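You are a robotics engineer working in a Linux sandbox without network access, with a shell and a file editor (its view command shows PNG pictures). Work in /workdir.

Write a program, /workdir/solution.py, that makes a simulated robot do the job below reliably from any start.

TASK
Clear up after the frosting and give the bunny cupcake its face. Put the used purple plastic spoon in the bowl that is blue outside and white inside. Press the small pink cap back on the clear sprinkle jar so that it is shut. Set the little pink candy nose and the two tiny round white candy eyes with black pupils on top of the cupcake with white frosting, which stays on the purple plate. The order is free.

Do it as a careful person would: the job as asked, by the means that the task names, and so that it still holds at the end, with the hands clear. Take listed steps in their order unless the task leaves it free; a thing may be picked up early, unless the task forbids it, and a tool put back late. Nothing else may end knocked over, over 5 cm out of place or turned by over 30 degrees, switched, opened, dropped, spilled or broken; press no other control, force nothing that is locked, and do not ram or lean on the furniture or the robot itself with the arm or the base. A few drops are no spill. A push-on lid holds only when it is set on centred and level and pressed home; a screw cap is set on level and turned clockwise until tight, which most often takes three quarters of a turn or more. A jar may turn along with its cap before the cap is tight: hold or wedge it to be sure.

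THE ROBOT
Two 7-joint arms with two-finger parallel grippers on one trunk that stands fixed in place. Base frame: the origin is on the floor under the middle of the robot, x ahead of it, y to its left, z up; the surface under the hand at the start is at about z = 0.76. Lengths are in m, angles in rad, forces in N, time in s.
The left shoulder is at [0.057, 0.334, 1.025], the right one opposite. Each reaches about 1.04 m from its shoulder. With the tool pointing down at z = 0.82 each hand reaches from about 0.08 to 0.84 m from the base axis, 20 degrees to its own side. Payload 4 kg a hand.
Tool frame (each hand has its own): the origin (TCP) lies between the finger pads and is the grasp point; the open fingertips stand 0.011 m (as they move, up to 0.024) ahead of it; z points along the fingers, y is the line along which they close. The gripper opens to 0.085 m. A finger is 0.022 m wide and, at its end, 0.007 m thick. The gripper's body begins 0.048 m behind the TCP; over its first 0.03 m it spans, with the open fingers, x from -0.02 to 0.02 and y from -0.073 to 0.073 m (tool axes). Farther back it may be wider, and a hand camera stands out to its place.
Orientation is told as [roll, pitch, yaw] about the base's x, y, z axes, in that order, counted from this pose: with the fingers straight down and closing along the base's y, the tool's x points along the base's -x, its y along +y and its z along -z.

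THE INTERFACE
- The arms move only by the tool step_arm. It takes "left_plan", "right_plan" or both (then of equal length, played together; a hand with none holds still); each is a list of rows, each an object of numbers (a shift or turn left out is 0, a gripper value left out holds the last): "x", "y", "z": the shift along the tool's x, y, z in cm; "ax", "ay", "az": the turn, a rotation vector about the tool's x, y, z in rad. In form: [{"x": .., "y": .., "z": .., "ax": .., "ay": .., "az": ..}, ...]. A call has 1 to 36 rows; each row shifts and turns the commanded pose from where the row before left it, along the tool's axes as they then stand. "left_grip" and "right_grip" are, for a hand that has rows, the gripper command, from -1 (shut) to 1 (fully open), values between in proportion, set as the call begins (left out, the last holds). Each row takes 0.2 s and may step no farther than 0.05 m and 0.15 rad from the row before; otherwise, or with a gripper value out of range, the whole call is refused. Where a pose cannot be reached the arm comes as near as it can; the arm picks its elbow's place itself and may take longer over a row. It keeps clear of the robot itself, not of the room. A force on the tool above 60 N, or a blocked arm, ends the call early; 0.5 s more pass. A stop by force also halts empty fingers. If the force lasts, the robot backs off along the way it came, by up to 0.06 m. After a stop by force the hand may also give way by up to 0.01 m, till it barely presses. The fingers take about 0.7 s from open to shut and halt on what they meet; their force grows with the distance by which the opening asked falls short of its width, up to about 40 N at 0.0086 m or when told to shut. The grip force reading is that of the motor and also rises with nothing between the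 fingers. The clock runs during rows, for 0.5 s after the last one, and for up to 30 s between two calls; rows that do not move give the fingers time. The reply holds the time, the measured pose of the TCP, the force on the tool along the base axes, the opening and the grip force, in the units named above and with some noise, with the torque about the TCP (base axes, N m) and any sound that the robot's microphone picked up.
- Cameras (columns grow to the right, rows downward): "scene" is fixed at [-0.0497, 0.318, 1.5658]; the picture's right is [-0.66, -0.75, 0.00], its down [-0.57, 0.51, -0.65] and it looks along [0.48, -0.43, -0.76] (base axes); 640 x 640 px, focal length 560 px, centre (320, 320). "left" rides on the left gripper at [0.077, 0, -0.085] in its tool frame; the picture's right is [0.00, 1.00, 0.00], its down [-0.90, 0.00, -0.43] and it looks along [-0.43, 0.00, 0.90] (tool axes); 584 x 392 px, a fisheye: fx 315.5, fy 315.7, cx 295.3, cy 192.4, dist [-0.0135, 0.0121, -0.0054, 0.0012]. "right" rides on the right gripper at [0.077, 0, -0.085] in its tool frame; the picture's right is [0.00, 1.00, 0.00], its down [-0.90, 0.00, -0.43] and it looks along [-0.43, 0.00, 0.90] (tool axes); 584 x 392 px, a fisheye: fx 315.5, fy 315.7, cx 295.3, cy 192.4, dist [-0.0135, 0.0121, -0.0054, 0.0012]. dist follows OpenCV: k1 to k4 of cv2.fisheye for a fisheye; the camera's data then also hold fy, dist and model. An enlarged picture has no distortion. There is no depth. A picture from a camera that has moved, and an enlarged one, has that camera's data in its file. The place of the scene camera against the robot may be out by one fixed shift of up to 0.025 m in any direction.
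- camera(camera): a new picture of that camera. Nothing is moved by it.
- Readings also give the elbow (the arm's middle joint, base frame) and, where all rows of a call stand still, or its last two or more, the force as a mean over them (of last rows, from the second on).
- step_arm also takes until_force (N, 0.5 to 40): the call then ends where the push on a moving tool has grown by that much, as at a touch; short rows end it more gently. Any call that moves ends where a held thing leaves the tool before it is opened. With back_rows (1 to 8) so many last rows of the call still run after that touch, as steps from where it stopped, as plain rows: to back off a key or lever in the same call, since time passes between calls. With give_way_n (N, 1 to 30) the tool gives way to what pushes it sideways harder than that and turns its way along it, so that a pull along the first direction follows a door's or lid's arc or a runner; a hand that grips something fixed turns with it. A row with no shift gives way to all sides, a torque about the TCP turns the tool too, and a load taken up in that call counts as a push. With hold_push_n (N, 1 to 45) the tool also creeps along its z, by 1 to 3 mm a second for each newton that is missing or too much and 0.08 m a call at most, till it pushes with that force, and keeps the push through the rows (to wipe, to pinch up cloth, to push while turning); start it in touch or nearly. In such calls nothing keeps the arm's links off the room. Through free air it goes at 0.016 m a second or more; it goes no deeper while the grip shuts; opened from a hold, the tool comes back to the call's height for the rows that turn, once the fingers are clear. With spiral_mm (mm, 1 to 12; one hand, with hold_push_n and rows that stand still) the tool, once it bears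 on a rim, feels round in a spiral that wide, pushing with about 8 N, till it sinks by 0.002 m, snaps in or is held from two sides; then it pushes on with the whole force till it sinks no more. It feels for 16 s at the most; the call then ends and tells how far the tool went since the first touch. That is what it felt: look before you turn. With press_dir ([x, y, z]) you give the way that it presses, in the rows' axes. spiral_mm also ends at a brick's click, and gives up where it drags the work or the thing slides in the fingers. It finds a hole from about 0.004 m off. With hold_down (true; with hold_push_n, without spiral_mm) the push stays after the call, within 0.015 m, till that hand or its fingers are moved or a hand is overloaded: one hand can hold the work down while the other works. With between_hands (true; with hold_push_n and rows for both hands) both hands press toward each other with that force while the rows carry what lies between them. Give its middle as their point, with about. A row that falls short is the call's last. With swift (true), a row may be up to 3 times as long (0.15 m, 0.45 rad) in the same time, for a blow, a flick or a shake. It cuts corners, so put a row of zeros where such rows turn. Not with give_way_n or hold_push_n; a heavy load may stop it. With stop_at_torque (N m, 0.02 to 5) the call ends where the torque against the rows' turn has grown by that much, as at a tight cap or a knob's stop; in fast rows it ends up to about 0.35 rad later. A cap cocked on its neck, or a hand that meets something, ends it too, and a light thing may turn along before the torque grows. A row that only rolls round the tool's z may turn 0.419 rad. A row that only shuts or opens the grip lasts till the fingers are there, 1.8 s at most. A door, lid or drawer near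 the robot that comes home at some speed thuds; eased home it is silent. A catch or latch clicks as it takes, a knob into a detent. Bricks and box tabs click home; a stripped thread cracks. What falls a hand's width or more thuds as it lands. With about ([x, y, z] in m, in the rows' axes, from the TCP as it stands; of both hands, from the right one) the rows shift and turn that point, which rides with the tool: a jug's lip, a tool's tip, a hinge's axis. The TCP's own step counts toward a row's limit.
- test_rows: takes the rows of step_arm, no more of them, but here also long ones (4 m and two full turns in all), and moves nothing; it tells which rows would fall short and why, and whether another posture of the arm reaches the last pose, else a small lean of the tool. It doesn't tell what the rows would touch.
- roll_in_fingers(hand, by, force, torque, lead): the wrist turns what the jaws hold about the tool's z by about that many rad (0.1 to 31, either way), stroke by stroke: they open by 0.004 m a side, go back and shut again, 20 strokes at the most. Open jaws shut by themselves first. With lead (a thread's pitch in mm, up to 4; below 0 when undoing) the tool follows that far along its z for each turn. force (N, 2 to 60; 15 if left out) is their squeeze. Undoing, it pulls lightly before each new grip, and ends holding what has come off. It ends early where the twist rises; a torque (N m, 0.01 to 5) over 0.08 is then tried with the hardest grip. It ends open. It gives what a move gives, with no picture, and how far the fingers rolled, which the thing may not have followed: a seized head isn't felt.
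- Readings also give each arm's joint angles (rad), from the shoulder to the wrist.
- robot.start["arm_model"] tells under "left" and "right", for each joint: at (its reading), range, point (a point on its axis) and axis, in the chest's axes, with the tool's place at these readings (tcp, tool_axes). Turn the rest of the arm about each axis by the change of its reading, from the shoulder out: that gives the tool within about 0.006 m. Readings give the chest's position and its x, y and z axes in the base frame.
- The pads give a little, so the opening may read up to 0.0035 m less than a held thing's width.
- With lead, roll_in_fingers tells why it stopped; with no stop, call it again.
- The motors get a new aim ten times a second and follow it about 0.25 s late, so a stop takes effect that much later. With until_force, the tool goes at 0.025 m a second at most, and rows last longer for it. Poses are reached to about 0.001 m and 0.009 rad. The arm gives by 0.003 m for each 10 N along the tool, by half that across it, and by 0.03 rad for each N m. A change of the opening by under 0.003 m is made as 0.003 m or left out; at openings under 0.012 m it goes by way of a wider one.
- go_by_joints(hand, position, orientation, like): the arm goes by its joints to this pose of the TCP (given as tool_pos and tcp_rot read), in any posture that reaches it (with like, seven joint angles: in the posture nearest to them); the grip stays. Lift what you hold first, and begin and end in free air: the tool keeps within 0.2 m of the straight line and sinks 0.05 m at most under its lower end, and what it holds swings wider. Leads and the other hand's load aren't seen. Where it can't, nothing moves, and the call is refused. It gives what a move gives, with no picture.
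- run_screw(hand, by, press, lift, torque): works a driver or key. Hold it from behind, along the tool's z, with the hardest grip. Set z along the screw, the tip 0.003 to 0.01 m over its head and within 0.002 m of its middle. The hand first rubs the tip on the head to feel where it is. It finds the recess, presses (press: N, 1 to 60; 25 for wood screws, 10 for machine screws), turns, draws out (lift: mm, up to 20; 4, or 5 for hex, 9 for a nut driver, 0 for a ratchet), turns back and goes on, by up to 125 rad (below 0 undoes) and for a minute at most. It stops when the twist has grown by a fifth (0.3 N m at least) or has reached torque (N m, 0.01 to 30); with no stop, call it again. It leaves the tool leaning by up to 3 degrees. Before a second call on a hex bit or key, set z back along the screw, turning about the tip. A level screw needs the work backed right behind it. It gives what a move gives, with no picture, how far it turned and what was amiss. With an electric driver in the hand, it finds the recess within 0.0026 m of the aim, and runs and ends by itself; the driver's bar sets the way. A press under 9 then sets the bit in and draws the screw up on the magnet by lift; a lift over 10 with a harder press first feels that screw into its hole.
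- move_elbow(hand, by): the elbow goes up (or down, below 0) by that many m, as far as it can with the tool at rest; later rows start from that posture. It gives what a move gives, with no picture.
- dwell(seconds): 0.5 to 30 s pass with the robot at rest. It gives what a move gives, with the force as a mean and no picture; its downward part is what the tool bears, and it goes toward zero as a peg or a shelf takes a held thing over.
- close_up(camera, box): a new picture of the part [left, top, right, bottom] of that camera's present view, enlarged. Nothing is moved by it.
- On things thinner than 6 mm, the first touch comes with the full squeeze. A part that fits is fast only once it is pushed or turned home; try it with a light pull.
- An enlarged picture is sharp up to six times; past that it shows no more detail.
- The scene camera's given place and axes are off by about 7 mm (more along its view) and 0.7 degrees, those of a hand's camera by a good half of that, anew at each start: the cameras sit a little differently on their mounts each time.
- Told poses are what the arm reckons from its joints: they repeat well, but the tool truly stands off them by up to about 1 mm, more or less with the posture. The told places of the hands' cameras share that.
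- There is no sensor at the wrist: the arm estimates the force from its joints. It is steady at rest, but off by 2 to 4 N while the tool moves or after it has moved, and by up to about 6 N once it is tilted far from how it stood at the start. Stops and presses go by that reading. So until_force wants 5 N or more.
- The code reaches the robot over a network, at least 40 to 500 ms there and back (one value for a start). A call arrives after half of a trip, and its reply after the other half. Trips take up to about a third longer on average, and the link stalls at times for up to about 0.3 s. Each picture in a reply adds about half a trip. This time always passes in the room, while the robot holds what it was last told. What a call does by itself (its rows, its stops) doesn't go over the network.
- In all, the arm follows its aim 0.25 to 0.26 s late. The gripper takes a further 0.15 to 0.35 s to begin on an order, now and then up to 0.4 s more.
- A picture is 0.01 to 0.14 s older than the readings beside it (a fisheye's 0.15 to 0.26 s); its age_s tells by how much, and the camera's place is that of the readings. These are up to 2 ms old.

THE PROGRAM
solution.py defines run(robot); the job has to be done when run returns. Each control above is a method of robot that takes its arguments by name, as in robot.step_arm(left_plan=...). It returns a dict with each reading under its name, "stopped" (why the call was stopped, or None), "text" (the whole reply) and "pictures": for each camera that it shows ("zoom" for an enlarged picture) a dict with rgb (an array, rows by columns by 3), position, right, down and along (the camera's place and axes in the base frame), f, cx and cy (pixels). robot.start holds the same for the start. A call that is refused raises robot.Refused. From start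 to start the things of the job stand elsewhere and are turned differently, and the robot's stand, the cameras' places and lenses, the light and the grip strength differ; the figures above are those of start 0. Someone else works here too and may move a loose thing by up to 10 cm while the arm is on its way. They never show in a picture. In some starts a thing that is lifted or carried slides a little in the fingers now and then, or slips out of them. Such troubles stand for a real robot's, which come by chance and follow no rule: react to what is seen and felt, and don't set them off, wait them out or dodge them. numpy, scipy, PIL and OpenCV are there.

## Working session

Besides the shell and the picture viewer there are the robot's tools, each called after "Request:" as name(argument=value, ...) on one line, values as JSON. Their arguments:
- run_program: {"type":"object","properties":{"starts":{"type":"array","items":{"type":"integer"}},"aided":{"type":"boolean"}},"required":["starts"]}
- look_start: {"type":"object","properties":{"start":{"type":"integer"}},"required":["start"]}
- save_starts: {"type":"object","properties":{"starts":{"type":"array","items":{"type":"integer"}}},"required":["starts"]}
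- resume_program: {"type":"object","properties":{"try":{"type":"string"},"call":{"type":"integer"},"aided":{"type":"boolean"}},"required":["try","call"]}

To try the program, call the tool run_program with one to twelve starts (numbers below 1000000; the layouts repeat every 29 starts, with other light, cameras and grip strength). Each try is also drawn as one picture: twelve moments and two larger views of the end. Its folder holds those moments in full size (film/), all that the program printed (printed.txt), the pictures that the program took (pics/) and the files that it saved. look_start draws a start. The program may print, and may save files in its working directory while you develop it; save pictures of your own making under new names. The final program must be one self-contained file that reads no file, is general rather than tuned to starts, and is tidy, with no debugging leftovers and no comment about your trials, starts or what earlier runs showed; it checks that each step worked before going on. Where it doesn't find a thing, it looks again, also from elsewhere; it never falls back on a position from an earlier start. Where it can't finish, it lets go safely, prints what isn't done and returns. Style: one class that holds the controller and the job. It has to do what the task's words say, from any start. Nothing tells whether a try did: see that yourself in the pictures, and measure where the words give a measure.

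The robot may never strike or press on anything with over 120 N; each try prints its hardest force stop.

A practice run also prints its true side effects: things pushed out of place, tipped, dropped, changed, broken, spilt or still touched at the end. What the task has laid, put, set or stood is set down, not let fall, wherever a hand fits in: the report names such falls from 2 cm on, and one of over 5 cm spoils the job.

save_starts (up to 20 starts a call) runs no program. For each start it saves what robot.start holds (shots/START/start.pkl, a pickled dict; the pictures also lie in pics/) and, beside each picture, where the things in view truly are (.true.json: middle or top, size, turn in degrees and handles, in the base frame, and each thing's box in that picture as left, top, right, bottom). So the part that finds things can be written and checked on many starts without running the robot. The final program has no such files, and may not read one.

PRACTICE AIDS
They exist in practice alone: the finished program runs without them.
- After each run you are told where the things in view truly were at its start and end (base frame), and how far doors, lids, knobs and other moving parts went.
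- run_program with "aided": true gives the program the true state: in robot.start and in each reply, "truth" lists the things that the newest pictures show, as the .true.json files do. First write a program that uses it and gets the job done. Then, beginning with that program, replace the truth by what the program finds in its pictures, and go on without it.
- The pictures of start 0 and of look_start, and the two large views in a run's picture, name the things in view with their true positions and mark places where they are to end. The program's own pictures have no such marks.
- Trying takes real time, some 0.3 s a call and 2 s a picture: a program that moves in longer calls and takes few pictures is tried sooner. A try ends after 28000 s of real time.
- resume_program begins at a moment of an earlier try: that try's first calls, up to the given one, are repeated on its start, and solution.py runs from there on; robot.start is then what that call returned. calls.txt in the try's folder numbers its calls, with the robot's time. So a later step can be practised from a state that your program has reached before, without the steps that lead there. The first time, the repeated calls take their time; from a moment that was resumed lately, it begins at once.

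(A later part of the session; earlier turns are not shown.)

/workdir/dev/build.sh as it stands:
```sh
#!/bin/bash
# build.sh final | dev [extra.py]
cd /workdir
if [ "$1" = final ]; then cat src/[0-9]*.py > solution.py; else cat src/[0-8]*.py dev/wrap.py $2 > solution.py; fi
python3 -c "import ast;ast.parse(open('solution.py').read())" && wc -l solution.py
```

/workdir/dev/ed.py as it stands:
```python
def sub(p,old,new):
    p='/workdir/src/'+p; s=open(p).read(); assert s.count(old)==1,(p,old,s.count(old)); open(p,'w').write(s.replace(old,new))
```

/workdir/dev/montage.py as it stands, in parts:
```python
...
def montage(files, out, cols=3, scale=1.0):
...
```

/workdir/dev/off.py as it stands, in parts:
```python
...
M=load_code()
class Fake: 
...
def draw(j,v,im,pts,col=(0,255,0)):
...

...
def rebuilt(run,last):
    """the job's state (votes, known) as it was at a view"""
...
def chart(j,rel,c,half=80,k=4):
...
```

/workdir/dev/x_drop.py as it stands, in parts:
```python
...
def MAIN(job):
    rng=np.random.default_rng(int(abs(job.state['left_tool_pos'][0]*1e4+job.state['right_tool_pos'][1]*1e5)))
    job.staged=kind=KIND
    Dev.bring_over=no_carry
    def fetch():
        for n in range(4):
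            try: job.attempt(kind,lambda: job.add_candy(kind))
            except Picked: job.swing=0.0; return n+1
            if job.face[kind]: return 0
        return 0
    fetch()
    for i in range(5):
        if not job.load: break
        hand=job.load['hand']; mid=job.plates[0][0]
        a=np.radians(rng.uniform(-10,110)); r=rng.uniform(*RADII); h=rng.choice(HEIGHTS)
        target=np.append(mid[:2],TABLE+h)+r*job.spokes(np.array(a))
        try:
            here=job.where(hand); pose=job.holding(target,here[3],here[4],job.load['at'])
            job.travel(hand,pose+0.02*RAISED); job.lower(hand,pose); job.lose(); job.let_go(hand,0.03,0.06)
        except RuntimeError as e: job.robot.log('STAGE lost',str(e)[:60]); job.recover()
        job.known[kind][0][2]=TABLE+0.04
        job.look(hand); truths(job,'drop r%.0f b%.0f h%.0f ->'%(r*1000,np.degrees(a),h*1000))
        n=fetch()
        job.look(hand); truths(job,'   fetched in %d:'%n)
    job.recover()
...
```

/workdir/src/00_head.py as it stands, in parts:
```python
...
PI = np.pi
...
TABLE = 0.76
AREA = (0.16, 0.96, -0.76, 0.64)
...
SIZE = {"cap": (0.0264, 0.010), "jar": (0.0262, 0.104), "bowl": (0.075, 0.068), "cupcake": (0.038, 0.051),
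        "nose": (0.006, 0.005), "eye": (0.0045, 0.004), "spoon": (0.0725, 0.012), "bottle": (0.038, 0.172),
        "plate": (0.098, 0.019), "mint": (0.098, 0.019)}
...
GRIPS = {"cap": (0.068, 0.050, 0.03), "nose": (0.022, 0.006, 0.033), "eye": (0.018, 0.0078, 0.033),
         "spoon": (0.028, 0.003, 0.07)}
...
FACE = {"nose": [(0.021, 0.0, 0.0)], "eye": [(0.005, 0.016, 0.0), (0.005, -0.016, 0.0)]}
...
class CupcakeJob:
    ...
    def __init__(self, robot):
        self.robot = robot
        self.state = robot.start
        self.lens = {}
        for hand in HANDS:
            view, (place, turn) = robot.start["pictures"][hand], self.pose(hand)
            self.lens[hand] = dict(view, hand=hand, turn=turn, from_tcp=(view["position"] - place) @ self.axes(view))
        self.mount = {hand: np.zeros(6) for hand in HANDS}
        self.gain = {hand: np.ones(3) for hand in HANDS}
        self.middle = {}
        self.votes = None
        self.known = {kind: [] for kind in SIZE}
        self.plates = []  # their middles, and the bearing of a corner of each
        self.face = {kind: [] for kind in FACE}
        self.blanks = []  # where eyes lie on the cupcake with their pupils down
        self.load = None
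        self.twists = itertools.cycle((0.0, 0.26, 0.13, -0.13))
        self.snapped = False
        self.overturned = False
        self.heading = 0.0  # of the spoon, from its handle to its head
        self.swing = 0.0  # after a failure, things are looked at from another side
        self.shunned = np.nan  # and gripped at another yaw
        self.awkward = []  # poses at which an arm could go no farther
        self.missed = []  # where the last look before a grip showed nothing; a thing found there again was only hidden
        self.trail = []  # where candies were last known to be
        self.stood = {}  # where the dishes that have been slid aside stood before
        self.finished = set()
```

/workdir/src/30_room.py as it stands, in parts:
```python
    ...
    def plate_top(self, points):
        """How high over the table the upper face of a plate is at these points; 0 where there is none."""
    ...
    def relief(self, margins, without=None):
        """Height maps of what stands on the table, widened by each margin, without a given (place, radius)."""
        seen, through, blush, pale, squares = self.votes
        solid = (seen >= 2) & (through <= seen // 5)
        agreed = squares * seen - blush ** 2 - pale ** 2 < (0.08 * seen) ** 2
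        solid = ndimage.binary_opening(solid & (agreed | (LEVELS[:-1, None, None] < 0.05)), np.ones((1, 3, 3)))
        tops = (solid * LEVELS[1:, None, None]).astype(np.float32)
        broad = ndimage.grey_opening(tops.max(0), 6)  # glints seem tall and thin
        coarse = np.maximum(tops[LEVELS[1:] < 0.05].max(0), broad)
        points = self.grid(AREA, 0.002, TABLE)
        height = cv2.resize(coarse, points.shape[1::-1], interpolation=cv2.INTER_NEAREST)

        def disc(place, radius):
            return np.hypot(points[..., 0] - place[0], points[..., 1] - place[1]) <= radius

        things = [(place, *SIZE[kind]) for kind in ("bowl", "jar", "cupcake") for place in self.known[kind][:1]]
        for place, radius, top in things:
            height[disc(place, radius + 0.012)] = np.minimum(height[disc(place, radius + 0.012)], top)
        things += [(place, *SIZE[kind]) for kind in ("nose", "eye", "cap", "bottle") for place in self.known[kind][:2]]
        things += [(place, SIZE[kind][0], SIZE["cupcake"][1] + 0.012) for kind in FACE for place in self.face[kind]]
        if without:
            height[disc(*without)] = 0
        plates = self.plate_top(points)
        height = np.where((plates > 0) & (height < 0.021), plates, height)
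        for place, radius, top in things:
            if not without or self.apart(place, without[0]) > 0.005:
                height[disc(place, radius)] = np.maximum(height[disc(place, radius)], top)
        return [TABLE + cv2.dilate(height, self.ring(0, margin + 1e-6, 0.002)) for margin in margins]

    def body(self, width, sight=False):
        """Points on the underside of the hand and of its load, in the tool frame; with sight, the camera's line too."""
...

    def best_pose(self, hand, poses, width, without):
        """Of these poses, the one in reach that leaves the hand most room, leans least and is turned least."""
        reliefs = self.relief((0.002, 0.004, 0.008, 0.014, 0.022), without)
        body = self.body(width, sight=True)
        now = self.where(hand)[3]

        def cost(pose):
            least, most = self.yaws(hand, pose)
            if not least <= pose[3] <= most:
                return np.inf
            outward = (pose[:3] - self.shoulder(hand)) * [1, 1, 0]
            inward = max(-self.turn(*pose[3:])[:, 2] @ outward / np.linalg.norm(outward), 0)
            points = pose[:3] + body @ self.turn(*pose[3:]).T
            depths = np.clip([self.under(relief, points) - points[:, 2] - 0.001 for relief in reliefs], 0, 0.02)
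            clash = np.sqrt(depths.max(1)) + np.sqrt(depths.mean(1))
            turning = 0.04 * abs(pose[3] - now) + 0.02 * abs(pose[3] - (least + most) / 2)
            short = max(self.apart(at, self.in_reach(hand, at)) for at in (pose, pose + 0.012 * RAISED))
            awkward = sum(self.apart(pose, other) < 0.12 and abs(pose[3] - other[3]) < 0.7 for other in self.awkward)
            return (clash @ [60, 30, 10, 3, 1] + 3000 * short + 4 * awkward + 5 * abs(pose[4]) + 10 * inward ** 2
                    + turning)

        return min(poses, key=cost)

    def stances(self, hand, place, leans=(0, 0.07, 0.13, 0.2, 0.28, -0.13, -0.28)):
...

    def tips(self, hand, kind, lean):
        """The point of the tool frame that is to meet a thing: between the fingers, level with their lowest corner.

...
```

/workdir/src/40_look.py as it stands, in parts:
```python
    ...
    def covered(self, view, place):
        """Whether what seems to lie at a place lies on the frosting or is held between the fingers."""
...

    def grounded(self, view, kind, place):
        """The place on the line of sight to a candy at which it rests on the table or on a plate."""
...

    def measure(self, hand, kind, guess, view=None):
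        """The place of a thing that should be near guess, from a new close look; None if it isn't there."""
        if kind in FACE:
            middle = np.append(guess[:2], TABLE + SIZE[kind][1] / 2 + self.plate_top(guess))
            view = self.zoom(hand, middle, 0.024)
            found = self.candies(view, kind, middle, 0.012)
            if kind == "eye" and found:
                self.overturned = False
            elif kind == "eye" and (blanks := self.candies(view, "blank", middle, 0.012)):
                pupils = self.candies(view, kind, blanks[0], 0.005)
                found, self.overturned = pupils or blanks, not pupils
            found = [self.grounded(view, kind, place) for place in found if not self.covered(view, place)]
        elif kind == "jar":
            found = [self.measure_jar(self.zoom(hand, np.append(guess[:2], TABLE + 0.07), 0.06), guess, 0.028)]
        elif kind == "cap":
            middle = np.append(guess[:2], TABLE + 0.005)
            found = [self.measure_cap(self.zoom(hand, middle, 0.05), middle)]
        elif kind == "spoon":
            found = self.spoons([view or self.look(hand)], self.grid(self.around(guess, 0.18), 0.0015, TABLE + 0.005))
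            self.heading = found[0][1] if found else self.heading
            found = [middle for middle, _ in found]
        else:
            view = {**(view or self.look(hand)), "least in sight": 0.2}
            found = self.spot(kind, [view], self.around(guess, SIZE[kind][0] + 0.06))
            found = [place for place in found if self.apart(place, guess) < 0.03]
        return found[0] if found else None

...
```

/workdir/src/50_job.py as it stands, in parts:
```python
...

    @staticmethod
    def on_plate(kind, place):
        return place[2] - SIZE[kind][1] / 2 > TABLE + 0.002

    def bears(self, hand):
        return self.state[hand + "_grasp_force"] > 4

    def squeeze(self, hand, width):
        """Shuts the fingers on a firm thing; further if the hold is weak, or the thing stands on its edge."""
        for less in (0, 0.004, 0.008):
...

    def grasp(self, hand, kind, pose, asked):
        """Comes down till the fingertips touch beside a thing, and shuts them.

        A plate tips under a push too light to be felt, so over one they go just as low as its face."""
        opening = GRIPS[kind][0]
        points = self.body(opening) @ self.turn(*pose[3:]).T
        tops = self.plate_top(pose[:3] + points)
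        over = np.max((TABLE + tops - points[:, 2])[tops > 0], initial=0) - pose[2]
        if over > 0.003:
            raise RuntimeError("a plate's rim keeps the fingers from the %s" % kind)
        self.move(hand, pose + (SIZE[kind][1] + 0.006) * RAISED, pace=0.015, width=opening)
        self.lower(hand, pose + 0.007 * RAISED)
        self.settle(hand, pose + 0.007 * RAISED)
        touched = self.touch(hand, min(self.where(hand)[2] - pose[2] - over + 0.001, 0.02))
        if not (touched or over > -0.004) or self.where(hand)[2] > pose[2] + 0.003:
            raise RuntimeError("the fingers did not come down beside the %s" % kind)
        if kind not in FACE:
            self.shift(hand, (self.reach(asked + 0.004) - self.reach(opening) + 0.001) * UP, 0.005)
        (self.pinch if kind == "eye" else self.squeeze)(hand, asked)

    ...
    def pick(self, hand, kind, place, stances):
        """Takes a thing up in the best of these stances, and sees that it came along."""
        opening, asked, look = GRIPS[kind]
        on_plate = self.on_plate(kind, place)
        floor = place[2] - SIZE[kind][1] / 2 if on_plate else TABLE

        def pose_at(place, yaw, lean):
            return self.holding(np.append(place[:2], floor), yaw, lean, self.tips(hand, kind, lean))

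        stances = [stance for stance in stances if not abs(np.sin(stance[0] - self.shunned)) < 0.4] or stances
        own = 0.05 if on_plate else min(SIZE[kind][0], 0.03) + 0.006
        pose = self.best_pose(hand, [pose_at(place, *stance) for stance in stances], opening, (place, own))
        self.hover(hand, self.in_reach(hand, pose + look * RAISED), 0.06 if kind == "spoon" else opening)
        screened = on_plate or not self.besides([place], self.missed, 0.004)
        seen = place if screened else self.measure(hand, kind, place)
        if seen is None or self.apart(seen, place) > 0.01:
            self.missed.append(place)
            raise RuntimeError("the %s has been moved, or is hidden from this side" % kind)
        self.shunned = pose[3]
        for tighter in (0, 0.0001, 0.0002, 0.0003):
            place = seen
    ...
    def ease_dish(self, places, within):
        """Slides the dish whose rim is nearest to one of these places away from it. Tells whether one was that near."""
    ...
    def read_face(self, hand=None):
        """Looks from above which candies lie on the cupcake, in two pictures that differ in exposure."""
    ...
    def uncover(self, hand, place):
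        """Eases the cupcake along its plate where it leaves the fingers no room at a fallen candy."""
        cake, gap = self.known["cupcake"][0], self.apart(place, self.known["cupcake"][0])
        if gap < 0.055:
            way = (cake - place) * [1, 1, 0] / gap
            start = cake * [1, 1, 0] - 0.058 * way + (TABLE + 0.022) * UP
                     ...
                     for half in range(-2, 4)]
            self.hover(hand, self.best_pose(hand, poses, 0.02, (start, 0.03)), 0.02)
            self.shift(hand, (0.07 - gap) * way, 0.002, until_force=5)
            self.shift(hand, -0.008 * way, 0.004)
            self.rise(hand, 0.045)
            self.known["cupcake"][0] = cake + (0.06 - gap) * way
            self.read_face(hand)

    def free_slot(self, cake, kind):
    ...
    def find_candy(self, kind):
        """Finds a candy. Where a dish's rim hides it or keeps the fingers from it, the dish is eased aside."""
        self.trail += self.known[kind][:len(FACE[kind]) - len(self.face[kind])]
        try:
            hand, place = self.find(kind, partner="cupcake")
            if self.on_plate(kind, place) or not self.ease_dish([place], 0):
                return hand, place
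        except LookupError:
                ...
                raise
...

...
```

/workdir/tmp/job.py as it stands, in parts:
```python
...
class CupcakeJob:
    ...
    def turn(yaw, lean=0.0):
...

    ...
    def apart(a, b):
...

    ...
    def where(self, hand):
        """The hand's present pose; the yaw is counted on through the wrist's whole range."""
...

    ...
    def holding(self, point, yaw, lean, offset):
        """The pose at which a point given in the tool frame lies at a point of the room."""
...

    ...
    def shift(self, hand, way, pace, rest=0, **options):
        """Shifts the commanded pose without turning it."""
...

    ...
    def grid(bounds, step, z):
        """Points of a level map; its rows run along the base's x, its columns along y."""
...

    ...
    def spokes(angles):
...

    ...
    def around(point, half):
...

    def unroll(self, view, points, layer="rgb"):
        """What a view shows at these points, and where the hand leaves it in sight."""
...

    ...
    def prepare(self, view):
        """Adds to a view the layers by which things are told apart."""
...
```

View /workdir/tmp/m1.png

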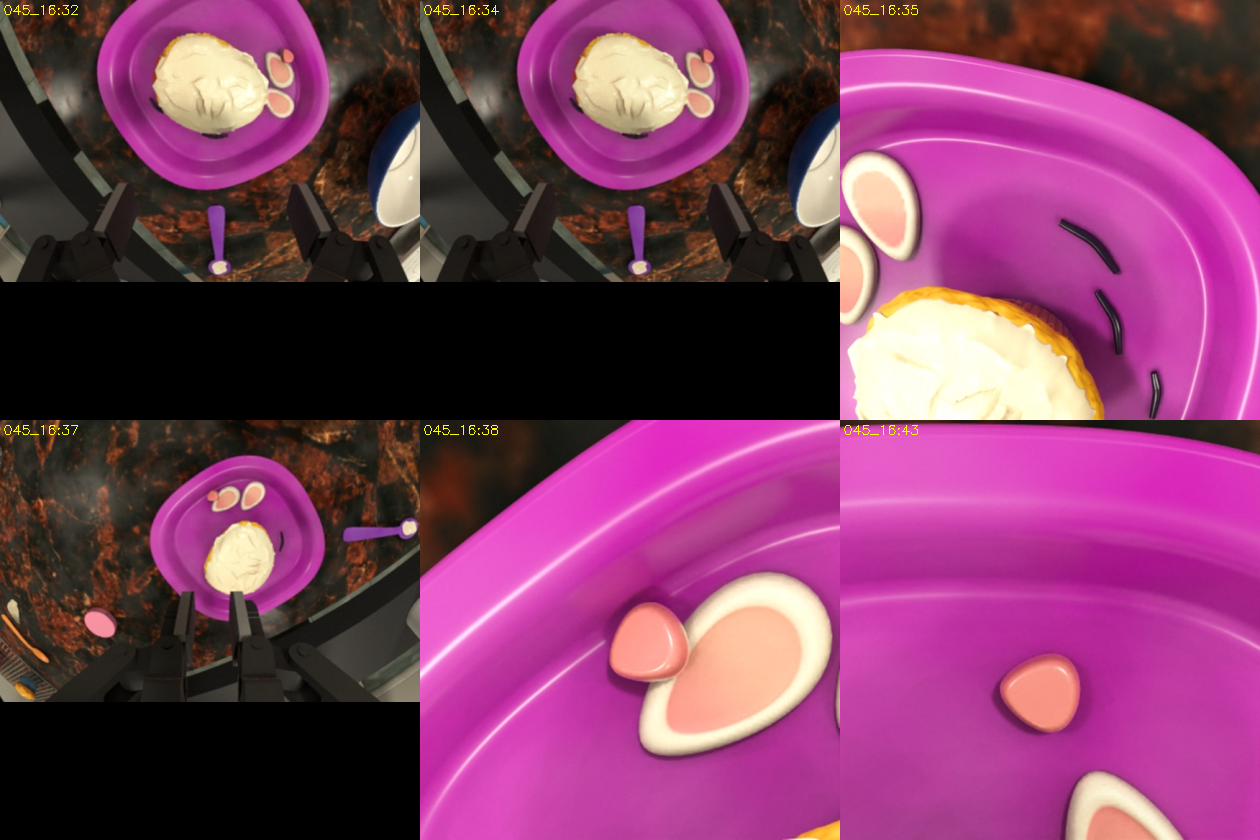

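```bash
cd /workdir/dev; cp -r ../src ../tmp/src_045; python3 - <<'E'
from ed import sub
sub('50_job.py','''    def grasp(self, hand, kind, pose, asked):
        """Comes down till the fingertips touch beside a thing, and shuts them.

        A plate tips under a push too light to be felt, so over one they go just as low as its face."""
        opening = GRIPS[kind][0]
        points = self.body(opening) @ self.turn(*pose[3:]).T
        tops = self.plate_top(pose[:3] + points)
        over = np.max((TABLE + tops - points[:, 2])[tops > 0], initial=0) - pose[2]
        if over > 0.003:''','''    def grasp(self, hand, kind, pose, asked):
        """Comes down till the fingertips touch beside a thing, and shuts them.

        A plate tips under a push too light to be felt, so over one they go just as low as its face."""
        opening = GRIPS[kind][0]
        over = self.short_of(pose, self.body(opening))
        if over > 0.003:''')
sub('30_room.py','''    def best_pose(self, hand, poses, width, without):''','''    def short_of(self, pose, body):
        """How far over a pose a plate stops the hand."""
        points = body @ self.turn(*pose[3:]).T
        tops = self.plate_top(pose[:3] + points)
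        return np.max((TABLE + tops - points[:, 2])[tops > 0], initial=0) - pose[2]

    def best_pose(self, hand, poses, width, without):''')
sub('50_job.py','''        stances = [stance for stance in stances if not abs(np.sin(stance[0] - self.shunned)) < 0.4] or stances
        own = 0.05 if on_plate else min(SIZE[kind][0], 0.03) + 0.006
        pose = self.best_pose(hand, [pose_at(place, *stance) for stance in stances], opening, (place, own))
''','''        poses, body = [pose_at(place, *stance) for stance in stances], self.body(opening)
        poses = [pose for pose in poses if self.short_of(pose, body) < 0.002] or poses
        poses = [pose for pose in poses if not abs(np.sin(pose[3] - self.shunned)) < 0.4] or poses
        own = 0.05 if on_plate else min(SIZE[kind][0], 0.03) + 0.006
        pose = self.best_pose(hand, poses, opening, (place, own))
''')
sub('50_job.py','''        """Eases the cupcake along its plate where it leaves the fingers no room at a fallen candy."""
        cake, gap = self.known["cupcake"][0], self.apart(place, self.known["cupcake"][0])
        if gap < 0.055:
''','''        """Eases the cupcake along its plate if it leaves the fingers no room at a fallen candy. Tells if so."""
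        cake, gap = self.known["cupcake"][0], self.apart(place, self.known["cupcake"][0])
        walled = self.plate_top(place + 0.016 * self.spokes(np.arange(12) * PI / 6)).max() > 0.007
        room = 0.072 if walled else 0.06
        if cramped := gap < room - 0.005:
''')
sub('50_job.py','''            self.shift(hand, (0.07 - gap) * way, 0.002, until_force=5)
''','''            self.shift(hand, (room + 0.01 - gap) * way, 0.002, until_force=5)
''')
sub('50_job.py','''            self.known["cupcake"][0] = cake + (0.06 - gap) * way
            self.read_face(hand)
''','''            self.known["cupcake"][0] = cake + (room - gap) * way
            self.read_face(hand)
        return cramped
''')
sub('50_job.py','''        """Finds a candy. Where a dish's rim hides it or keeps the fingers from it, the dish is eased aside."""''','''        """Finds a candy. A dish's rim or the cupcake that hides it, or keeps the fingers from it, is eased aside."""''')
sub('50_job.py','''            if self.on_plate(kind, place) or not self.ease_dish([place], 0):
                return hand, place''','''            if not (self.uncover(hand, place) if self.on_plate(kind, place) else self.ease_dish([place], 0)):
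                return hand, place''')
sub('40_look.py','''            found = [self.grounded(view, kind, place) for place in found if not self.covered(view, place)]
''','''            found = [self.grounded(view, kind, place) for place in found if not self.covered(view, place)]
            self.trimmings = [spot for place in found[:1] if self.on_plate(kind, place)
                              for spot in self.lying_about(view, place)]
''')
sub('40_look.py','''    def measure(self, hand, kind, guess, view=None):''','''    def lying_about(self, view, candy):
        """Points on the ears and whiskers that lie near a candy on the plate."""
        points = self.grid(self.around(candy, 0.03), 0.001, candy[2])
        bare, seen = self.unroll(view, points, "plate")
        other = seen & (bare < 0.3) & (np.linalg.norm(points - candy, axis=-1) > 0.0085) & (self.plate_top(points) > 0)
        return points[ndimage.binary_opening(other, np.ones((3, 3)))]

    def measure(self, hand, kind, guess, view=None):''')
sub('30_room.py','''        height = np.where((plates > 0) & (height < 0.021), plates, height)
''','''        height = np.where((plates > 0) & (height < 0.021), plates, height)
        cells = self.cells(np.reshape(self.trimmings, (-1, 3)), height)
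        height[cells] = np.maximum(height[cells], 0.007)
''')
sub('30_room.py','''    @staticmethod
    def under(chart, points):
        """What a map of the table holds under these points."""
        cells = np.clip(np.round((points[..., :2] - AREA[::2]) / 0.002).astype(int), 0, np.array(chart.shape) - 1)
        return chart[cells[..., 0], cells[..., 1]]
''','''    @staticmethod
    def cells(points, chart):
        cells = np.clip(np.round((points[..., :2] - AREA[::2]) / 0.002).astype(int), 0, np.array(chart.shape) - 1)
        return cells[..., 0], cells[..., 1]

    def under(self, chart, points):
        """What a map of the table holds under these points."""
        return chart[self.cells(points, chart)]
''')
sub('00_head.py','''        self.face = {kind: [] for kind in FACE}
''','''        self.trimmings = []  # points on what lies on the plate, round a candy that has fallen there
        self.face = {kind: [] for kind in FACE}
''')
E
cat > t_plate3.py <<'E'
from off import *
j,V=rebuilt('045_start16',20)
mid,corner=j.plates[0]; cake=j.known['cupcake'][0]
j.state=dict(Fake.start)
for kind in ('nose','eye'):
  for deg in (0,45,90,135,180,-45,-90):
    a=np.radians(deg+3); edge=0.097+0.004*np.cos(4*(a-corner)); out=[]
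    for r in (0.74*edge-0.018,0.74*edge-0.012,0.74*edge-M.SIZE[kind][0],0.96*edge):
        p=mid*[1,1,0]+r*j.spokes(np.array(a)); floor=M.TABLE+float(j.plate_top(p)); p[2]=floor+M.SIZE[kind][1]/2
        walled = j.plate_top(p + 0.016 * j.spokes(np.arange(12) * M.PI / 6)).max() > 0.007
        room=0.072 if walled else 0.06
        j.known['cupcake']=[cake if j.apart(p,cake)>room-.005 else cake+(room-.003-j.apart(p,cake))*(cake-p)*[1,1,0]/j.apart(p,cake)]
        hand='right'; op=M.GRIPS[kind][0]; body=j.body(op)
        poses=[j.holding(np.append(p[:2],floor),y,l,j.tips(hand,kind,l)) for y,l in j.stances(hand,p)]
        ok=[q for q in poses if j.short_of(q,body)<0.002]
        pose=j.best_pose(hand,ok or poses,op,(p,0.05))
        pts=pose[:3]+body@j.turn(*pose[3:]).T; low=pts[pts[:,2]<M.TABLE+0.051]
        out.append('r%3.0f w%d n%3d l%+.2f o%5.1f cake%3.0f'%(r*1000,walled,len(ok),pose[4],j.short_of(pose,body)*1000,1000*np.linalg.norm((low-j.known['cupcake'][0])[:,:2],axis=1).min()))
    print(kind,'%4d'%deg,' | '.join(out))
j,V=rebuilt('045_start16',38)
for i,p in ((38,[0.4902,-0.0525,0.7655]),(43,[0.4818,-0.0512,0.7655])):
    v=j.prepare(dict(V[i])); pts=j.lying_about(v,np.array(p)); im=v['rgb'][...,::-1].copy(); draw(j,v,im,pts); cv2.imwrite('/workdir/tmp/a%d.png'%i,im); print(len(pts))
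montage([cv2.imread('/workdir/tmp/a%d.png'%i) for i in (38,43)],'/workdir/tmp/m1.png',2,1)
E
python3 t_plate3.py
```

```text
nose    0 r 51 w0 n163 l-0.28 o  0.0 cake 42 | r 57 w1 n 26 l-0.13 o  0.0 cake 46 | r 63 w1 n  4 l-0.13 o  0.8 cake 47 | r 89 w1 n315 l+0.00 o  0.8 cake 71
nose   45 r 57 w0 n147 l-0.28 o  0.0 cake 42 | r 63 w1 n 11 l-0.13 o  0.0 cake 48 | r 69 w1 n  0 l-0.13 o  3.6 cake 49 | r 97 w1 n315 l+0.00 o  0.8 cake 60
nose   90 r 51 w0 n164 l-0.28 o  0.0 cake 41 | r 57 w1 n 40 l-0.13 o  0.0 cake 50 | r 63 w1 n  4 l-0.13 o  0.8 cake 50 | r 89 w1 n315 l+0.00 o  0.8 cake 62
nose  135 r 57 w0 n179 l-0.28 o  0.0 cake 42 | r 63 w1 n 25 l+0.13 o  0.0 cake 46 | r 69 w1 n  0 l+0.13 o  3.8 cake 47 | r 97 w1 n315 l+0.00 o  0.8 cake 68
nose  180 r 51 w0 n157 l+0.28 o  0.0 cake 42 | r 57 w1 n 37 l+0.13 o  0.0 cake 49 | r 63 w1 n  4 l+0.13 o  0.6 cake 48 | r 89 w1 n315 l+0.00 o  0.8 cake 76
nose  -45 r 57 w0 n215 l-0.13 o  0.0 cake 47 | r 63 w1 n 26 l-0.13 o  0.0 cake 51 | r 69 w1 n  0 l-0.13 o  3.8 cake 57 | r 97 w1 n315 l+0.00 o  0.8 cake 87
nose  -90 r 51 w0 n204 l+0.00 o  0.0 cake 49 | r 57 w1 n 54 l+0.13 o  0.0 cake 54 | r 63 w1 n  8 l+0.13 o  0.5 cake 61 | r 89 w1 n315 l+0.00 o -0.7 cake 79
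eye    0 r 51 w0 n261 l-0.28 o  0.0 cake 40 | r 57 w1 n 34 l-0.13 o  0.0 cake 48 | r 64 w1 n  3 l-0.28 o  0.0 cake 48 | r 89 w1 n315 l+0.00 o  0.9 cake 71
eye   45 r 57 w0 n271 l+0.13 o  0.2 cake 39 | r 63 w1 n 17 l-0.13 o  0.0 cake 48 | r 70 w1 n  0 l-0.28 o  3.1 cake 49 | r 97 w1 n315 l+0.00 o -1.8 cake 59
eye   90 r 51 w0 n253 l-0.28 o  0.0 cake 40 | r 57 w1 n 46 l-0.13 o  0.0 cake 50 | r 64 w1 n  5 l+0.20 o  1.3 cake 52 | r 89 w1 n315 l+0.00 o  0.8 cake 60
eye  135 r 57 w0 n267 l+0.13 o  0.4 cake 39 | r 63 w1 n 47 l+0.20 o  0.0 cake 48 | r 70 w1 n  0 l-0.28 o  3.0 cake 49 | r 97 w1 n315 l+0.00 o  0.8 cake 69
eye  180 r 51 w0 n251 l+0.28 o  0.0 cake 40 | r 57 w1 n 48 l+0.20 o  0.0 cake 47 | r 64 w1 n  7 l+0.20 o  0.0 cake 50 | r 89 w1 n315 l+0.00 o  0.8 cake 76
eye  -45 r 57 w0 n302 l+0.00 o  0.0 cake 47 | r 63 w1 n 47 l+0.20 o  0.0 cake 53 | r 70 w1 n  0 l+0.20 o  2.7 cake 60 | r 97 w1 n315 l+0.00 o  0.9 cake 88
eye  -90 r 51 w0 n274 l+0.00 o  0.0 cake 48 | r 57 w1 n 64 l+0.20 o  0.0 cake 55 | r 64 w1 n  9 l+0.20 o  0.0 cake 63 | r 89 w1 n315 l+0.00 o  0.7 cake 81
635
138
```

View /workdir/tmp/m1.png

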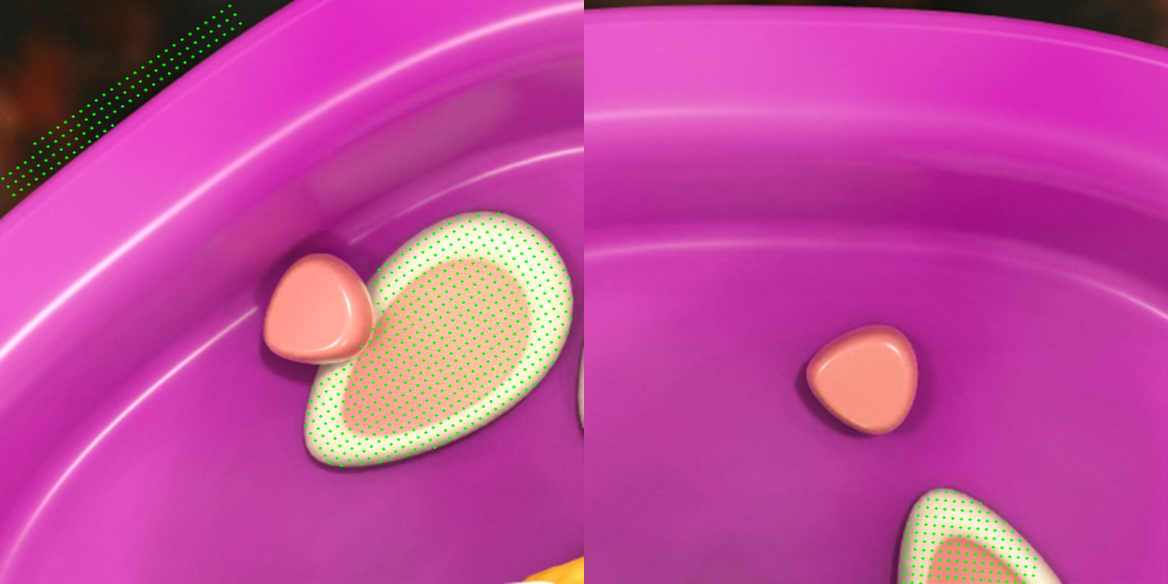

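```bash
cd /workdir/dev; python3 - <<'E'
from ed import sub
sub('50_job.py','''        if over > 0.003:
''','''        if over > 0.004:
''')
E
sed -i 's/for i in range(5):/for i in range(3):/' x_drop.py; ./build.sh dev dev/x_drop.py; rm -f ../runs/04[1-4]_*/views.pkl; df -h /workdir | tail -1
```

```text
1604 solution.py
/dev/vda        252G  3.6G   78G   5% /
```

Request:
run_program(starts=[4,21,16,8,12,17], aided=true)

```text
start 4: the program ran to its end; ended at 424 s after 189 calls; force stops 0; side effects: none; picture: runs/046_start4/film.png
truly, at the start (base frame, m): plastic spoon middle [0.353, -0.277, 0.766], turned -125.0 degrees; cereal bowl middle [0.544, -0.2, 0.794], turned 90.0 degrees; sprinkle jar middle [0.648, 0.265, 0.812], turned -85.0 degrees; candy nose middle [0.614, 0.208, 0.762], turned 2.0 degrees; frosted cupcake middle [0.381, -0.031, 0.789]; candy eye middle [0.576, 0.244, 0.762], turned -142.0 degrees; candy eye middle [0.657, 0.119, 0.762], turned -160.0 degrees; jar cap middle [0.38, 0.19, 0.765], turned 90.0 degrees; golden syrup bottle flip lid middle [0.57, 0.45, 0.931], turned to -0.0 degrees (shut 0.0, open 150.0); sugar bunny ear middle [0.421, -0.089, 0.765], turned 114.0 degrees; sugar bunny ear middle [0.433, -0.062, 0.765], turned 98.0 degrees; liquorice whisker middle [0.357, -0.093, 0.764], turned 150.0 degrees; plastic plate middle [0.379, -0.05, 0.77], turned 93.0 degrees; liquorice whisker middle [0.345, -0.068, 0.764], turned 120.0 degrees; golden syrup bottle middle [0.57, 0.45, 0.843], turned 110.0 degrees; plastic spoon middle [0.439, 0.425, 0.766], turned -174.0 degrees
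truly, at the end (base frame, m): plastic spoon middle [0.353, -0.277, 0.766], turned -125.0 degrees; cereal bowl middle [0.544, -0.2, 0.794], turned 90.0 degrees; sprinkle jar middle [0.648, 0.265, 0.812], turned -85.0 degrees; candy nose middle [0.332, 0.118, 0.765], turned -146.0 degrees; frosted cupcake middle [0.375, -0.023, 0.789]; candy eye middle [0.576, 0.244, 0.762], turned -142.0 degrees; candy eye middle [0.657, 0.119, 0.762], turned -160.0 degrees; jar cap middle [0.38, 0.19, 0.765], turned 90.0 degrees; liquorice whisker middle [0.324, -0.044, 0.764], turned 90.0 degrees; plastic plate middle [0.379, -0.05, 0.77], turned 93.0 degrees; liquorice whisker middle [0.345, -0.068, 0.764], turned 120.0 degrees; sugar bunny ear middle [0.436, -0.06, 0.765], turned 97.0 degrees; liquorice whisker middle [0.357, -0.093, 0.764], turned 150.0 degrees; sugar bunny ear middle [0.425, -0.084, 0.765], turned 118.0 degrees; turntable platter middle [0.615, -0.48, 0.823], turned to 0.0 degrees (shut 0.0, open 360.0); plastic spoon middle [0.439, 0.425, 0.766], turned -174.0 degrees
truly, parts that move: golden syrup bottle flip lid turns from 0 (shut) to 150 (open) degrees: -0 at the start, -0 to -0 on the way, -0 at the end; turntable platter turns from 0 (shut) to 360 (open) degrees: 0 at the start, 0 to 0 on the way, 0 at the end
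At the nose: the fingers did not come down beside the nose
At the nose: stopped in row 3 (right hand): the held thing left the tool; the commanded pose is now the measured one
At the nose: the fingers did not come down beside the nose

start 21: the program ran to its end; ended at 311 s after 156 calls; force stops 0; side effects: none; picture: runs/046_start21/film.png
truly, at the start (base frame, m): plastic spoon middle [0.436, -0.24, 0.766], turned -100.0 degrees; cereal bowl middle [0.551, -0.15, 0.794], turned 90.0 degrees; sprinkle jar middle [0.464, 0.398, 0.812], turned 47.0 degrees; candy nose middle [0.621, 0.112, 0.762], turned 13.0 degrees; frosted cupcake middle [0.388, 0.019, 0.789]; candy eye middle [0.396, 0.164, 0.762], turned 29.0 degrees; sugar bunny ear middle [0.428, -0.039, 0.765], turned 114.0 degrees; sugar bunny ear middle [0.44, -0.012, 0.765], turned 98.0 degrees; plastic plate middle [0.386, 0.0, 0.77], turned 93.0 degrees; liquorice whisker middle [0.364, -0.043, 0.764], turned 150.0 degrees; liquorice whisker middle [0.352, -0.018, 0.764], turned 120.0 degrees; liquorice whisker middle [0.331, 0.006, 0.764], turned 90.0 degrees; golden syrup bottle flip lid middle [0.57, 0.5, 0.931], turned to -0.0 degrees (shut 0.0, open 150.0); jar cap middle [0.38, 0.24, 0.765], turned 90.0 degrees; plastic plate middle [0.731, -0.14, 0.77], turned 86.0 degrees; sugar bunny ear middle [0.734, -0.178, 0.765], turned -100.0 degrees
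truly, at the end (base frame, m): plastic spoon middle [0.436, -0.24, 0.766], turned -100.0 degrees; cereal bowl middle [0.551, -0.15, 0.794], turned 90.0 degrees; sprinkle jar middle [0.464, 0.398, 0.812], turned 47.0 degrees; candy nose middle [0.419, 0.051, 0.765], turned -152.0 degrees; frosted cupcake middle [0.37, -0.012, 0.789]; candy eye middle [0.396, 0.164, 0.762], turned 29.0 degrees; candy eye middle [0.53, 0.066, 0.762], turned -72.0 degrees; plastic plate middle [0.385, 0.001, 0.77], turned 94.0 degrees; sugar bunny ear middle [0.439, -0.011, 0.765], turned 98.0 degrees; sugar bunny ear middle [0.428, -0.038, 0.765], turned 115.0 degrees; liquorice whisker middle [0.347, -0.021, 0.764], turned 114.0 degrees; liquorice whisker middle [0.364, -0.043, 0.764], turned 151.0 degrees; jar cap middle [0.38, 0.24, 0.765], turned 90.0 degrees; turntable platter middle [0.615, -0.43, 0.823], turned to 0.0 degrees (shut 0.0, open 360.0); sponge middle [0.771, 0.045, 0.776]; plastic plate middle [0.731, -0.14, 0.77], turned 86.0 degrees
truly, parts that move: golden syrup bottle flip lid turns from 0 (shut) to 150 (open) degrees: -0 at the start, -0 to -0 on the way, -0 at the end; turntable platter turns from 0 (shut) to 360 (open) degrees: 0 at the start, 0 to 0 on the way, 0 at the end

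start 16: the program ran to its end; ended at 682 s after 294 calls; force stops 0; side effects: none; picture: runs/046_start16/film.png
truly, at the start (base frame, m): plastic spoon middle [0.336, -0.234, 0.766], turned -114.0 degrees; cereal bowl middle [0.592, -0.2, 0.794], turned 90.0 degrees; sprinkle jar middle [0.736, 0.17, 0.812], turned 46.0 degrees; candy nose middle [0.596, 0.145, 0.762], turned -97.0 degrees; frosted cupcake middle [0.429, -0.031, 0.789]; candy eye middle [0.722, 0.071, 0.762], turned 130.0 degrees; candy eye middle [0.701, 0.239, 0.762], turned -119.0 degrees; golden syrup bottle flip lid middle [0.62, 0.45, 0.931], turned to -0.0 degrees (shut 0.0, open 150.0); jar cap middle [0.43, 0.19, 0.765], turned 90.0 degrees; golden syrup bottle middle [0.62, 0.45, 0.843], turned 110.0 degrees; plastic spoon middle [0.487, 0.425, 0.766], turned -174.0 degrees; liquorice whisker middle [0.393, -0.068, 0.764], turned 120.0 degrees; liquorice whisker middle [0.405, -0.093, 0.764], turned 150.0 degrees; liquorice whisker middle [0.372, -0.044, 0.764], turned 90.0 degrees; plastic plate middle [0.427, -0.05, 0.77], turned 93.0 degrees; sugar bunny ear middle [0.469, -0.089, 0.765], turned 114.0 degrees
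truly, at the end (base frame, m): plastic spoon middle [0.336, -0.234, 0.766], turned -114.0 degrees; cereal bowl middle [0.592, -0.2, 0.794], turned 90.0 degrees; sprinkle jar middle [0.736, 0.17, 0.812], turned 46.0 degrees; candy nose middle [0.518, -0.092, 0.762], turned 61.0 degrees; frosted cupcake middle [0.392, -0.034, 0.789]; candy eye middle [0.722, 0.071, 0.762], turned 130.0 degrees; candy eye middle [0.701, 0.239, 0.762], turned -119.0 degrees; sugar bunny ear middle [0.439, -0.072, 0.765], turned 115.0 degrees; sugar bunny ear middle [0.451, -0.045, 0.765], turned 99.0 degrees; plastic plate middle [0.397, -0.034, 0.77], turned 94.0 degrees; plain cupcake in a blue case middle [0.39, 0.604, 0.801]; plastic plate middle [0.772, -0.19, 0.77], turned 86.0 degrees; plastic spoon middle [0.487, 0.425, 0.766], turned -174.0 degrees; sugar bunny ear middle [0.775, -0.228, 0.765], turned -100.0 degrees; sugar bunny ear middle [0.805, -0.148, 0.765], turned 130.0 degrees; jar cap middle [0.43, 0.19, 0.765], turned 90.0 degrees
truly, parts that move: golden syrup bottle flip lid turns from 0 (shut) to 150 (open) degrees: -0 at the start, -0 to -0 on the way, -0 at the end; turntable platter turns from 0 (shut) to 360 (open) degrees: 0 at the start, 0 to 0 on the way, 0 at the end
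At the nose: the nose has been moved, or is hidden from this side
At the nose: stopped in row 3 (right hand): the held thing left the tool; the commanded pose is now the measured one
At the nose: stopped in row 7 (right hand): the held thing left the tool; the commanded pose is now the measured one

start 8: the program ran to its end; ended at 436 s after 217 calls; force stops 0; side effects: none; picture: runs/046_start8/film.png
truly, at the start (base frame, m): plastic spoon middle [0.43, -0.424, 0.766], turned 28.0 degrees; cereal bowl middle [0.515, -0.208, 0.794], turned 90.0 degrees; sprinkle jar middle [0.544, 0.303, 0.812], turned 164.0 degrees; candy nose middle [0.514, 0.147, 0.762], turned -91.0 degrees; frosted cupcake middle [0.352, -0.039, 0.789]; candy eye middle [0.678, 0.131, 0.762], turned 98.0 degrees; candy eye middle [0.487, 0.199, 0.762], turned 87.0 degrees; golden syrup bottle flip lid middle [0.62, 0.4, 0.931], turned to -0.0 degrees (shut 0.0, open 150.0); jar cap middle [0.43, 0.14, 0.765], turned 90.0 degrees; plastic plate middle [0.35, -0.058, 0.77], turned 93.0 degrees; sugar bunny ear middle [0.392, -0.097, 0.765], turned 114.0 degrees; liquorice whisker middle [0.328, -0.101, 0.764], turned 150.0 degrees; sugar bunny ear middle [0.404, -0.07, 0.765], turned 98.0 degrees; liquorice whisker middle [0.316, -0.076, 0.764], turned 120.0 degrees; golden syrup bottle middle [0.62, 0.4, 0.843], turned 110.0 degrees; plastic spoon middle [0.41, 0.417, 0.766], turned -174.0 degrees
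truly, at the end (base frame, m): plastic spoon middle [0.43, -0.424, 0.766], turned 28.0 degrees; cereal bowl middle [0.515, -0.208, 0.794], turned 90.0 degrees; sprinkle jar middle [0.544, 0.303, 0.812], turned 164.0 degrees; candy nose middle [0.357, 0.116, 0.763], turned 45.0 degrees; frosted cupcake middle [0.338, -0.052, 0.789]; candy eye middle [0.678, 0.131, 0.762], turned 98.0 degrees; candy eye middle [0.487, 0.199, 0.762], turned 87.0 degrees; jar cap middle [0.43, 0.14, 0.765], turned 90.0 degrees; plastic plate middle [0.351, -0.094, 0.77], turned 92.0 degrees; sugar bunny ear middle [0.405, -0.099, 0.765], turned 97.0 degrees; sugar bunny ear middle [0.393, -0.133, 0.765], turned 114.0 degrees; liquorice whisker middle [0.328, -0.137, 0.764], turned 149.0 degrees; plastic spoon middle [0.41, 0.417, 0.766], turned -174.0 degrees; turntable platter middle [0.665, -0.53, 0.823], turned to 0.0 degrees (shut 0.0, open 360.0); cake turntable middle [0.665, -0.53, 0.786], turned 90.0 degrees; sponge middle [0.735, -0.013, 0.776]
truly, parts that move: golden syrup bottle flip lid turns from 0 (shut) to 150 (open) degrees: -0 at the start, -0 to -0 on the way, -0 at the end; turntable platter turns from 0 (shut) to 360 (open) degrees: 0 at the start, 0 to 0 on the way, 0 at the end
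At the nose: stopped in row 2 (right hand): the held thing left the tool; the commanded pose is now the measured one
At the nose: the nose has been moved, or is hidden from this side

start 12: the program ran to its end; ended at 315 s after 146 calls; force stops 0; side effects: none; picture: runs/046_start12/film.png
truly, at the start (base frame, m): plastic spoon middle [0.437, -0.433, 0.766], turned -29.0 degrees; cereal bowl middle [0.381, -0.28, 0.794], turned -179.0 degrees; sprinkle jar middle [0.766, 0.168, 0.812], turned -121.0 degrees; candy nose middle [0.562, -0.085, 0.762], turned 59.0 degrees; frosted cupcake middle [0.352, -0.075, 0.789]; candy eye middle [0.477, -0.196, 0.762], turned 143.0 degrees; jar cap middle [0.43, 0.19, 0.765], turned 90.0 degrees; sugar bunny ear middle [0.392, -0.133, 0.765], turned 114.0 degrees; sugar bunny ear middle [0.404, -0.106, 0.765], turned 98.0 degrees; liquorice whisker middle [0.328, -0.137, 0.764], turned 150.0 degrees; plastic plate middle [0.35, -0.094, 0.77], turned 93.0 degrees; liquorice whisker middle [0.316, -0.112, 0.764], turned 120.0 degrees; liquorice whisker middle [0.295, -0.088, 0.764], turned 90.0 degrees; golden syrup bottle flip lid middle [0.62, 0.45, 0.931], turned to -0.0 degrees (shut 0.0, open 150.0); plastic spoon middle [0.41, 0.381, 0.766], turned -174.0 degrees; sponge middle [0.735, -0.049, 0.776]
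truly, at the end (base frame, m): plastic spoon middle [0.437, -0.433, 0.766], turned -29.0 degrees; cereal bowl middle [0.381, -0.28, 0.794], turned -179.0 degrees; sprinkle jar middle [0.766, 0.168, 0.812], turned -121.0 degrees; candy nose middle [0.408, -0.079, 0.765], turned -138.0 degrees; frosted cupcake middle [0.34, -0.093, 0.789]; candy eye middle [0.477, -0.196, 0.762], turned 143.0 degrees; candy eye middle [0.483, 0.031, 0.762], turned 174.0 degrees; sugar bunny ear middle [0.406, -0.113, 0.765], turned 96.0 degrees; plastic plate middle [0.352, -0.099, 0.77], turned 91.0 degrees; sugar bunny ear middle [0.393, -0.139, 0.765], turned 112.0 degrees; liquorice whisker middle [0.318, -0.116, 0.764], turned 118.0 degrees; liquorice whisker middle [0.329, -0.142, 0.764], turned 148.0 degrees; liquorice whisker middle [0.298, -0.091, 0.764], turned 88.0 degrees; plain cupcake in a blue case middle [0.39, 0.605, 0.801]; golden syrup bottle flip lid middle [0.62, 0.45, 0.931], turned to -0.0 degrees (shut 0.0, open 150.0); plastic spoon middle [0.41, 0.381, 0.766], turned -174.0 degrees
truly, parts that move: golden syrup bottle flip lid turns from 0 (shut) to 150 (open) degrees: -0 at the start, -0 to -0 on the way, -0 at the end; turntable platter turns from 0 (shut) to 360 (open) degrees: 0 at the start, 0 to 0 on the way, 0 at the end

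start 17: the program ran to its end; ended at 301 s after 144 calls; force stops 0; side effects: none; picture: runs/046_start17/film.png
truly, at the start (base frame, m): plastic spoon middle [0.463, -0.346, 0.766], turned -103.0 degrees; cereal bowl middle [0.597, -0.2, 0.794], turned 90.0 degrees; sprinkle jar middle [0.584, 0.215, 0.812], turned -30.0 degrees; candy nose middle [0.613, 0.141, 0.762], turned 43.0 degrees; frosted cupcake middle [0.434, -0.031, 0.789]; golden syrup bottle flip lid middle [0.67, 0.45, 0.931], turned to -0.0 degrees (shut 0.0, open 150.0); jar cap middle [0.48, 0.19, 0.765], turned 90.0 degrees; sugar bunny ear middle [0.474, -0.089, 0.765], turned 114.0 degrees; liquorice whisker middle [0.41, -0.093, 0.764], turned 150.0 degrees; plastic plate middle [0.432, -0.05, 0.77], turned 93.0 degrees; sugar bunny ear middle [0.486, -0.062, 0.765], turned 98.0 degrees; liquorice whisker middle [0.398, -0.068, 0.764], turned 120.0 degrees; plastic spoon middle [0.492, 0.425, 0.766], turned -174.0 degrees; golden syrup bottle middle [0.67, 0.45, 0.843], turned 110.0 degrees; ramekin middle [0.775, 0.395, 0.783], turned 90.0 degrees; plain cupcake in a blue case middle [0.44, 0.604, 0.801]
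truly, at the end (base frame, m): plastic spoon middle [0.463, -0.346, 0.766], turned -103.0 degrees; cereal bowl middle [0.597, -0.2, 0.794], turned 90.0 degrees; sprinkle jar middle [0.584, 0.215, 0.812], turned -30.0 degrees; candy nose middle [0.455, 0.007, 0.765], turned 33.0 degrees; frosted cupcake middle [0.436, -0.051, 0.789]; candy eye middle [0.724, 0.139, 0.762], turned -69.0 degrees; candy eye middle [0.665, 0.233, 0.762], turned 130.0 degrees; plastic plate middle [0.43, -0.05, 0.77], turned 93.0 degrees; sugar bunny ear middle [0.485, -0.061, 0.765], turned 98.0 degrees; sugar bunny ear middle [0.473, -0.088, 0.765], turned 114.0 degrees; liquorice whisker middle [0.376, -0.043, 0.764], turned 90.0 degrees; jar cap middle [0.48, 0.19, 0.765], turned 90.0 degrees; plain cupcake in a blue case middle [0.44, 0.604, 0.801]; plastic spoon middle [0.492, 0.425, 0.766], turned -174.0 degrees; golden syrup bottle flip lid middle [0.67, 0.45, 0.931], turned to -0.0 degrees (shut 0.0, open 150.0); cooling rack middle [0.55, 0.64, 0.769], turned 180.0 degrees
truly, parts that move: golden syrup bottle flip lid turns from 0 (shut) to 150 (open) degrees: -0 at the start, -0 to -0 on the way, -0 at the end; turntable platter turns from 0 (shut) to 360 (open) degrees: 0 at the start, 0 to 0 on the way, 0 at the end
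```

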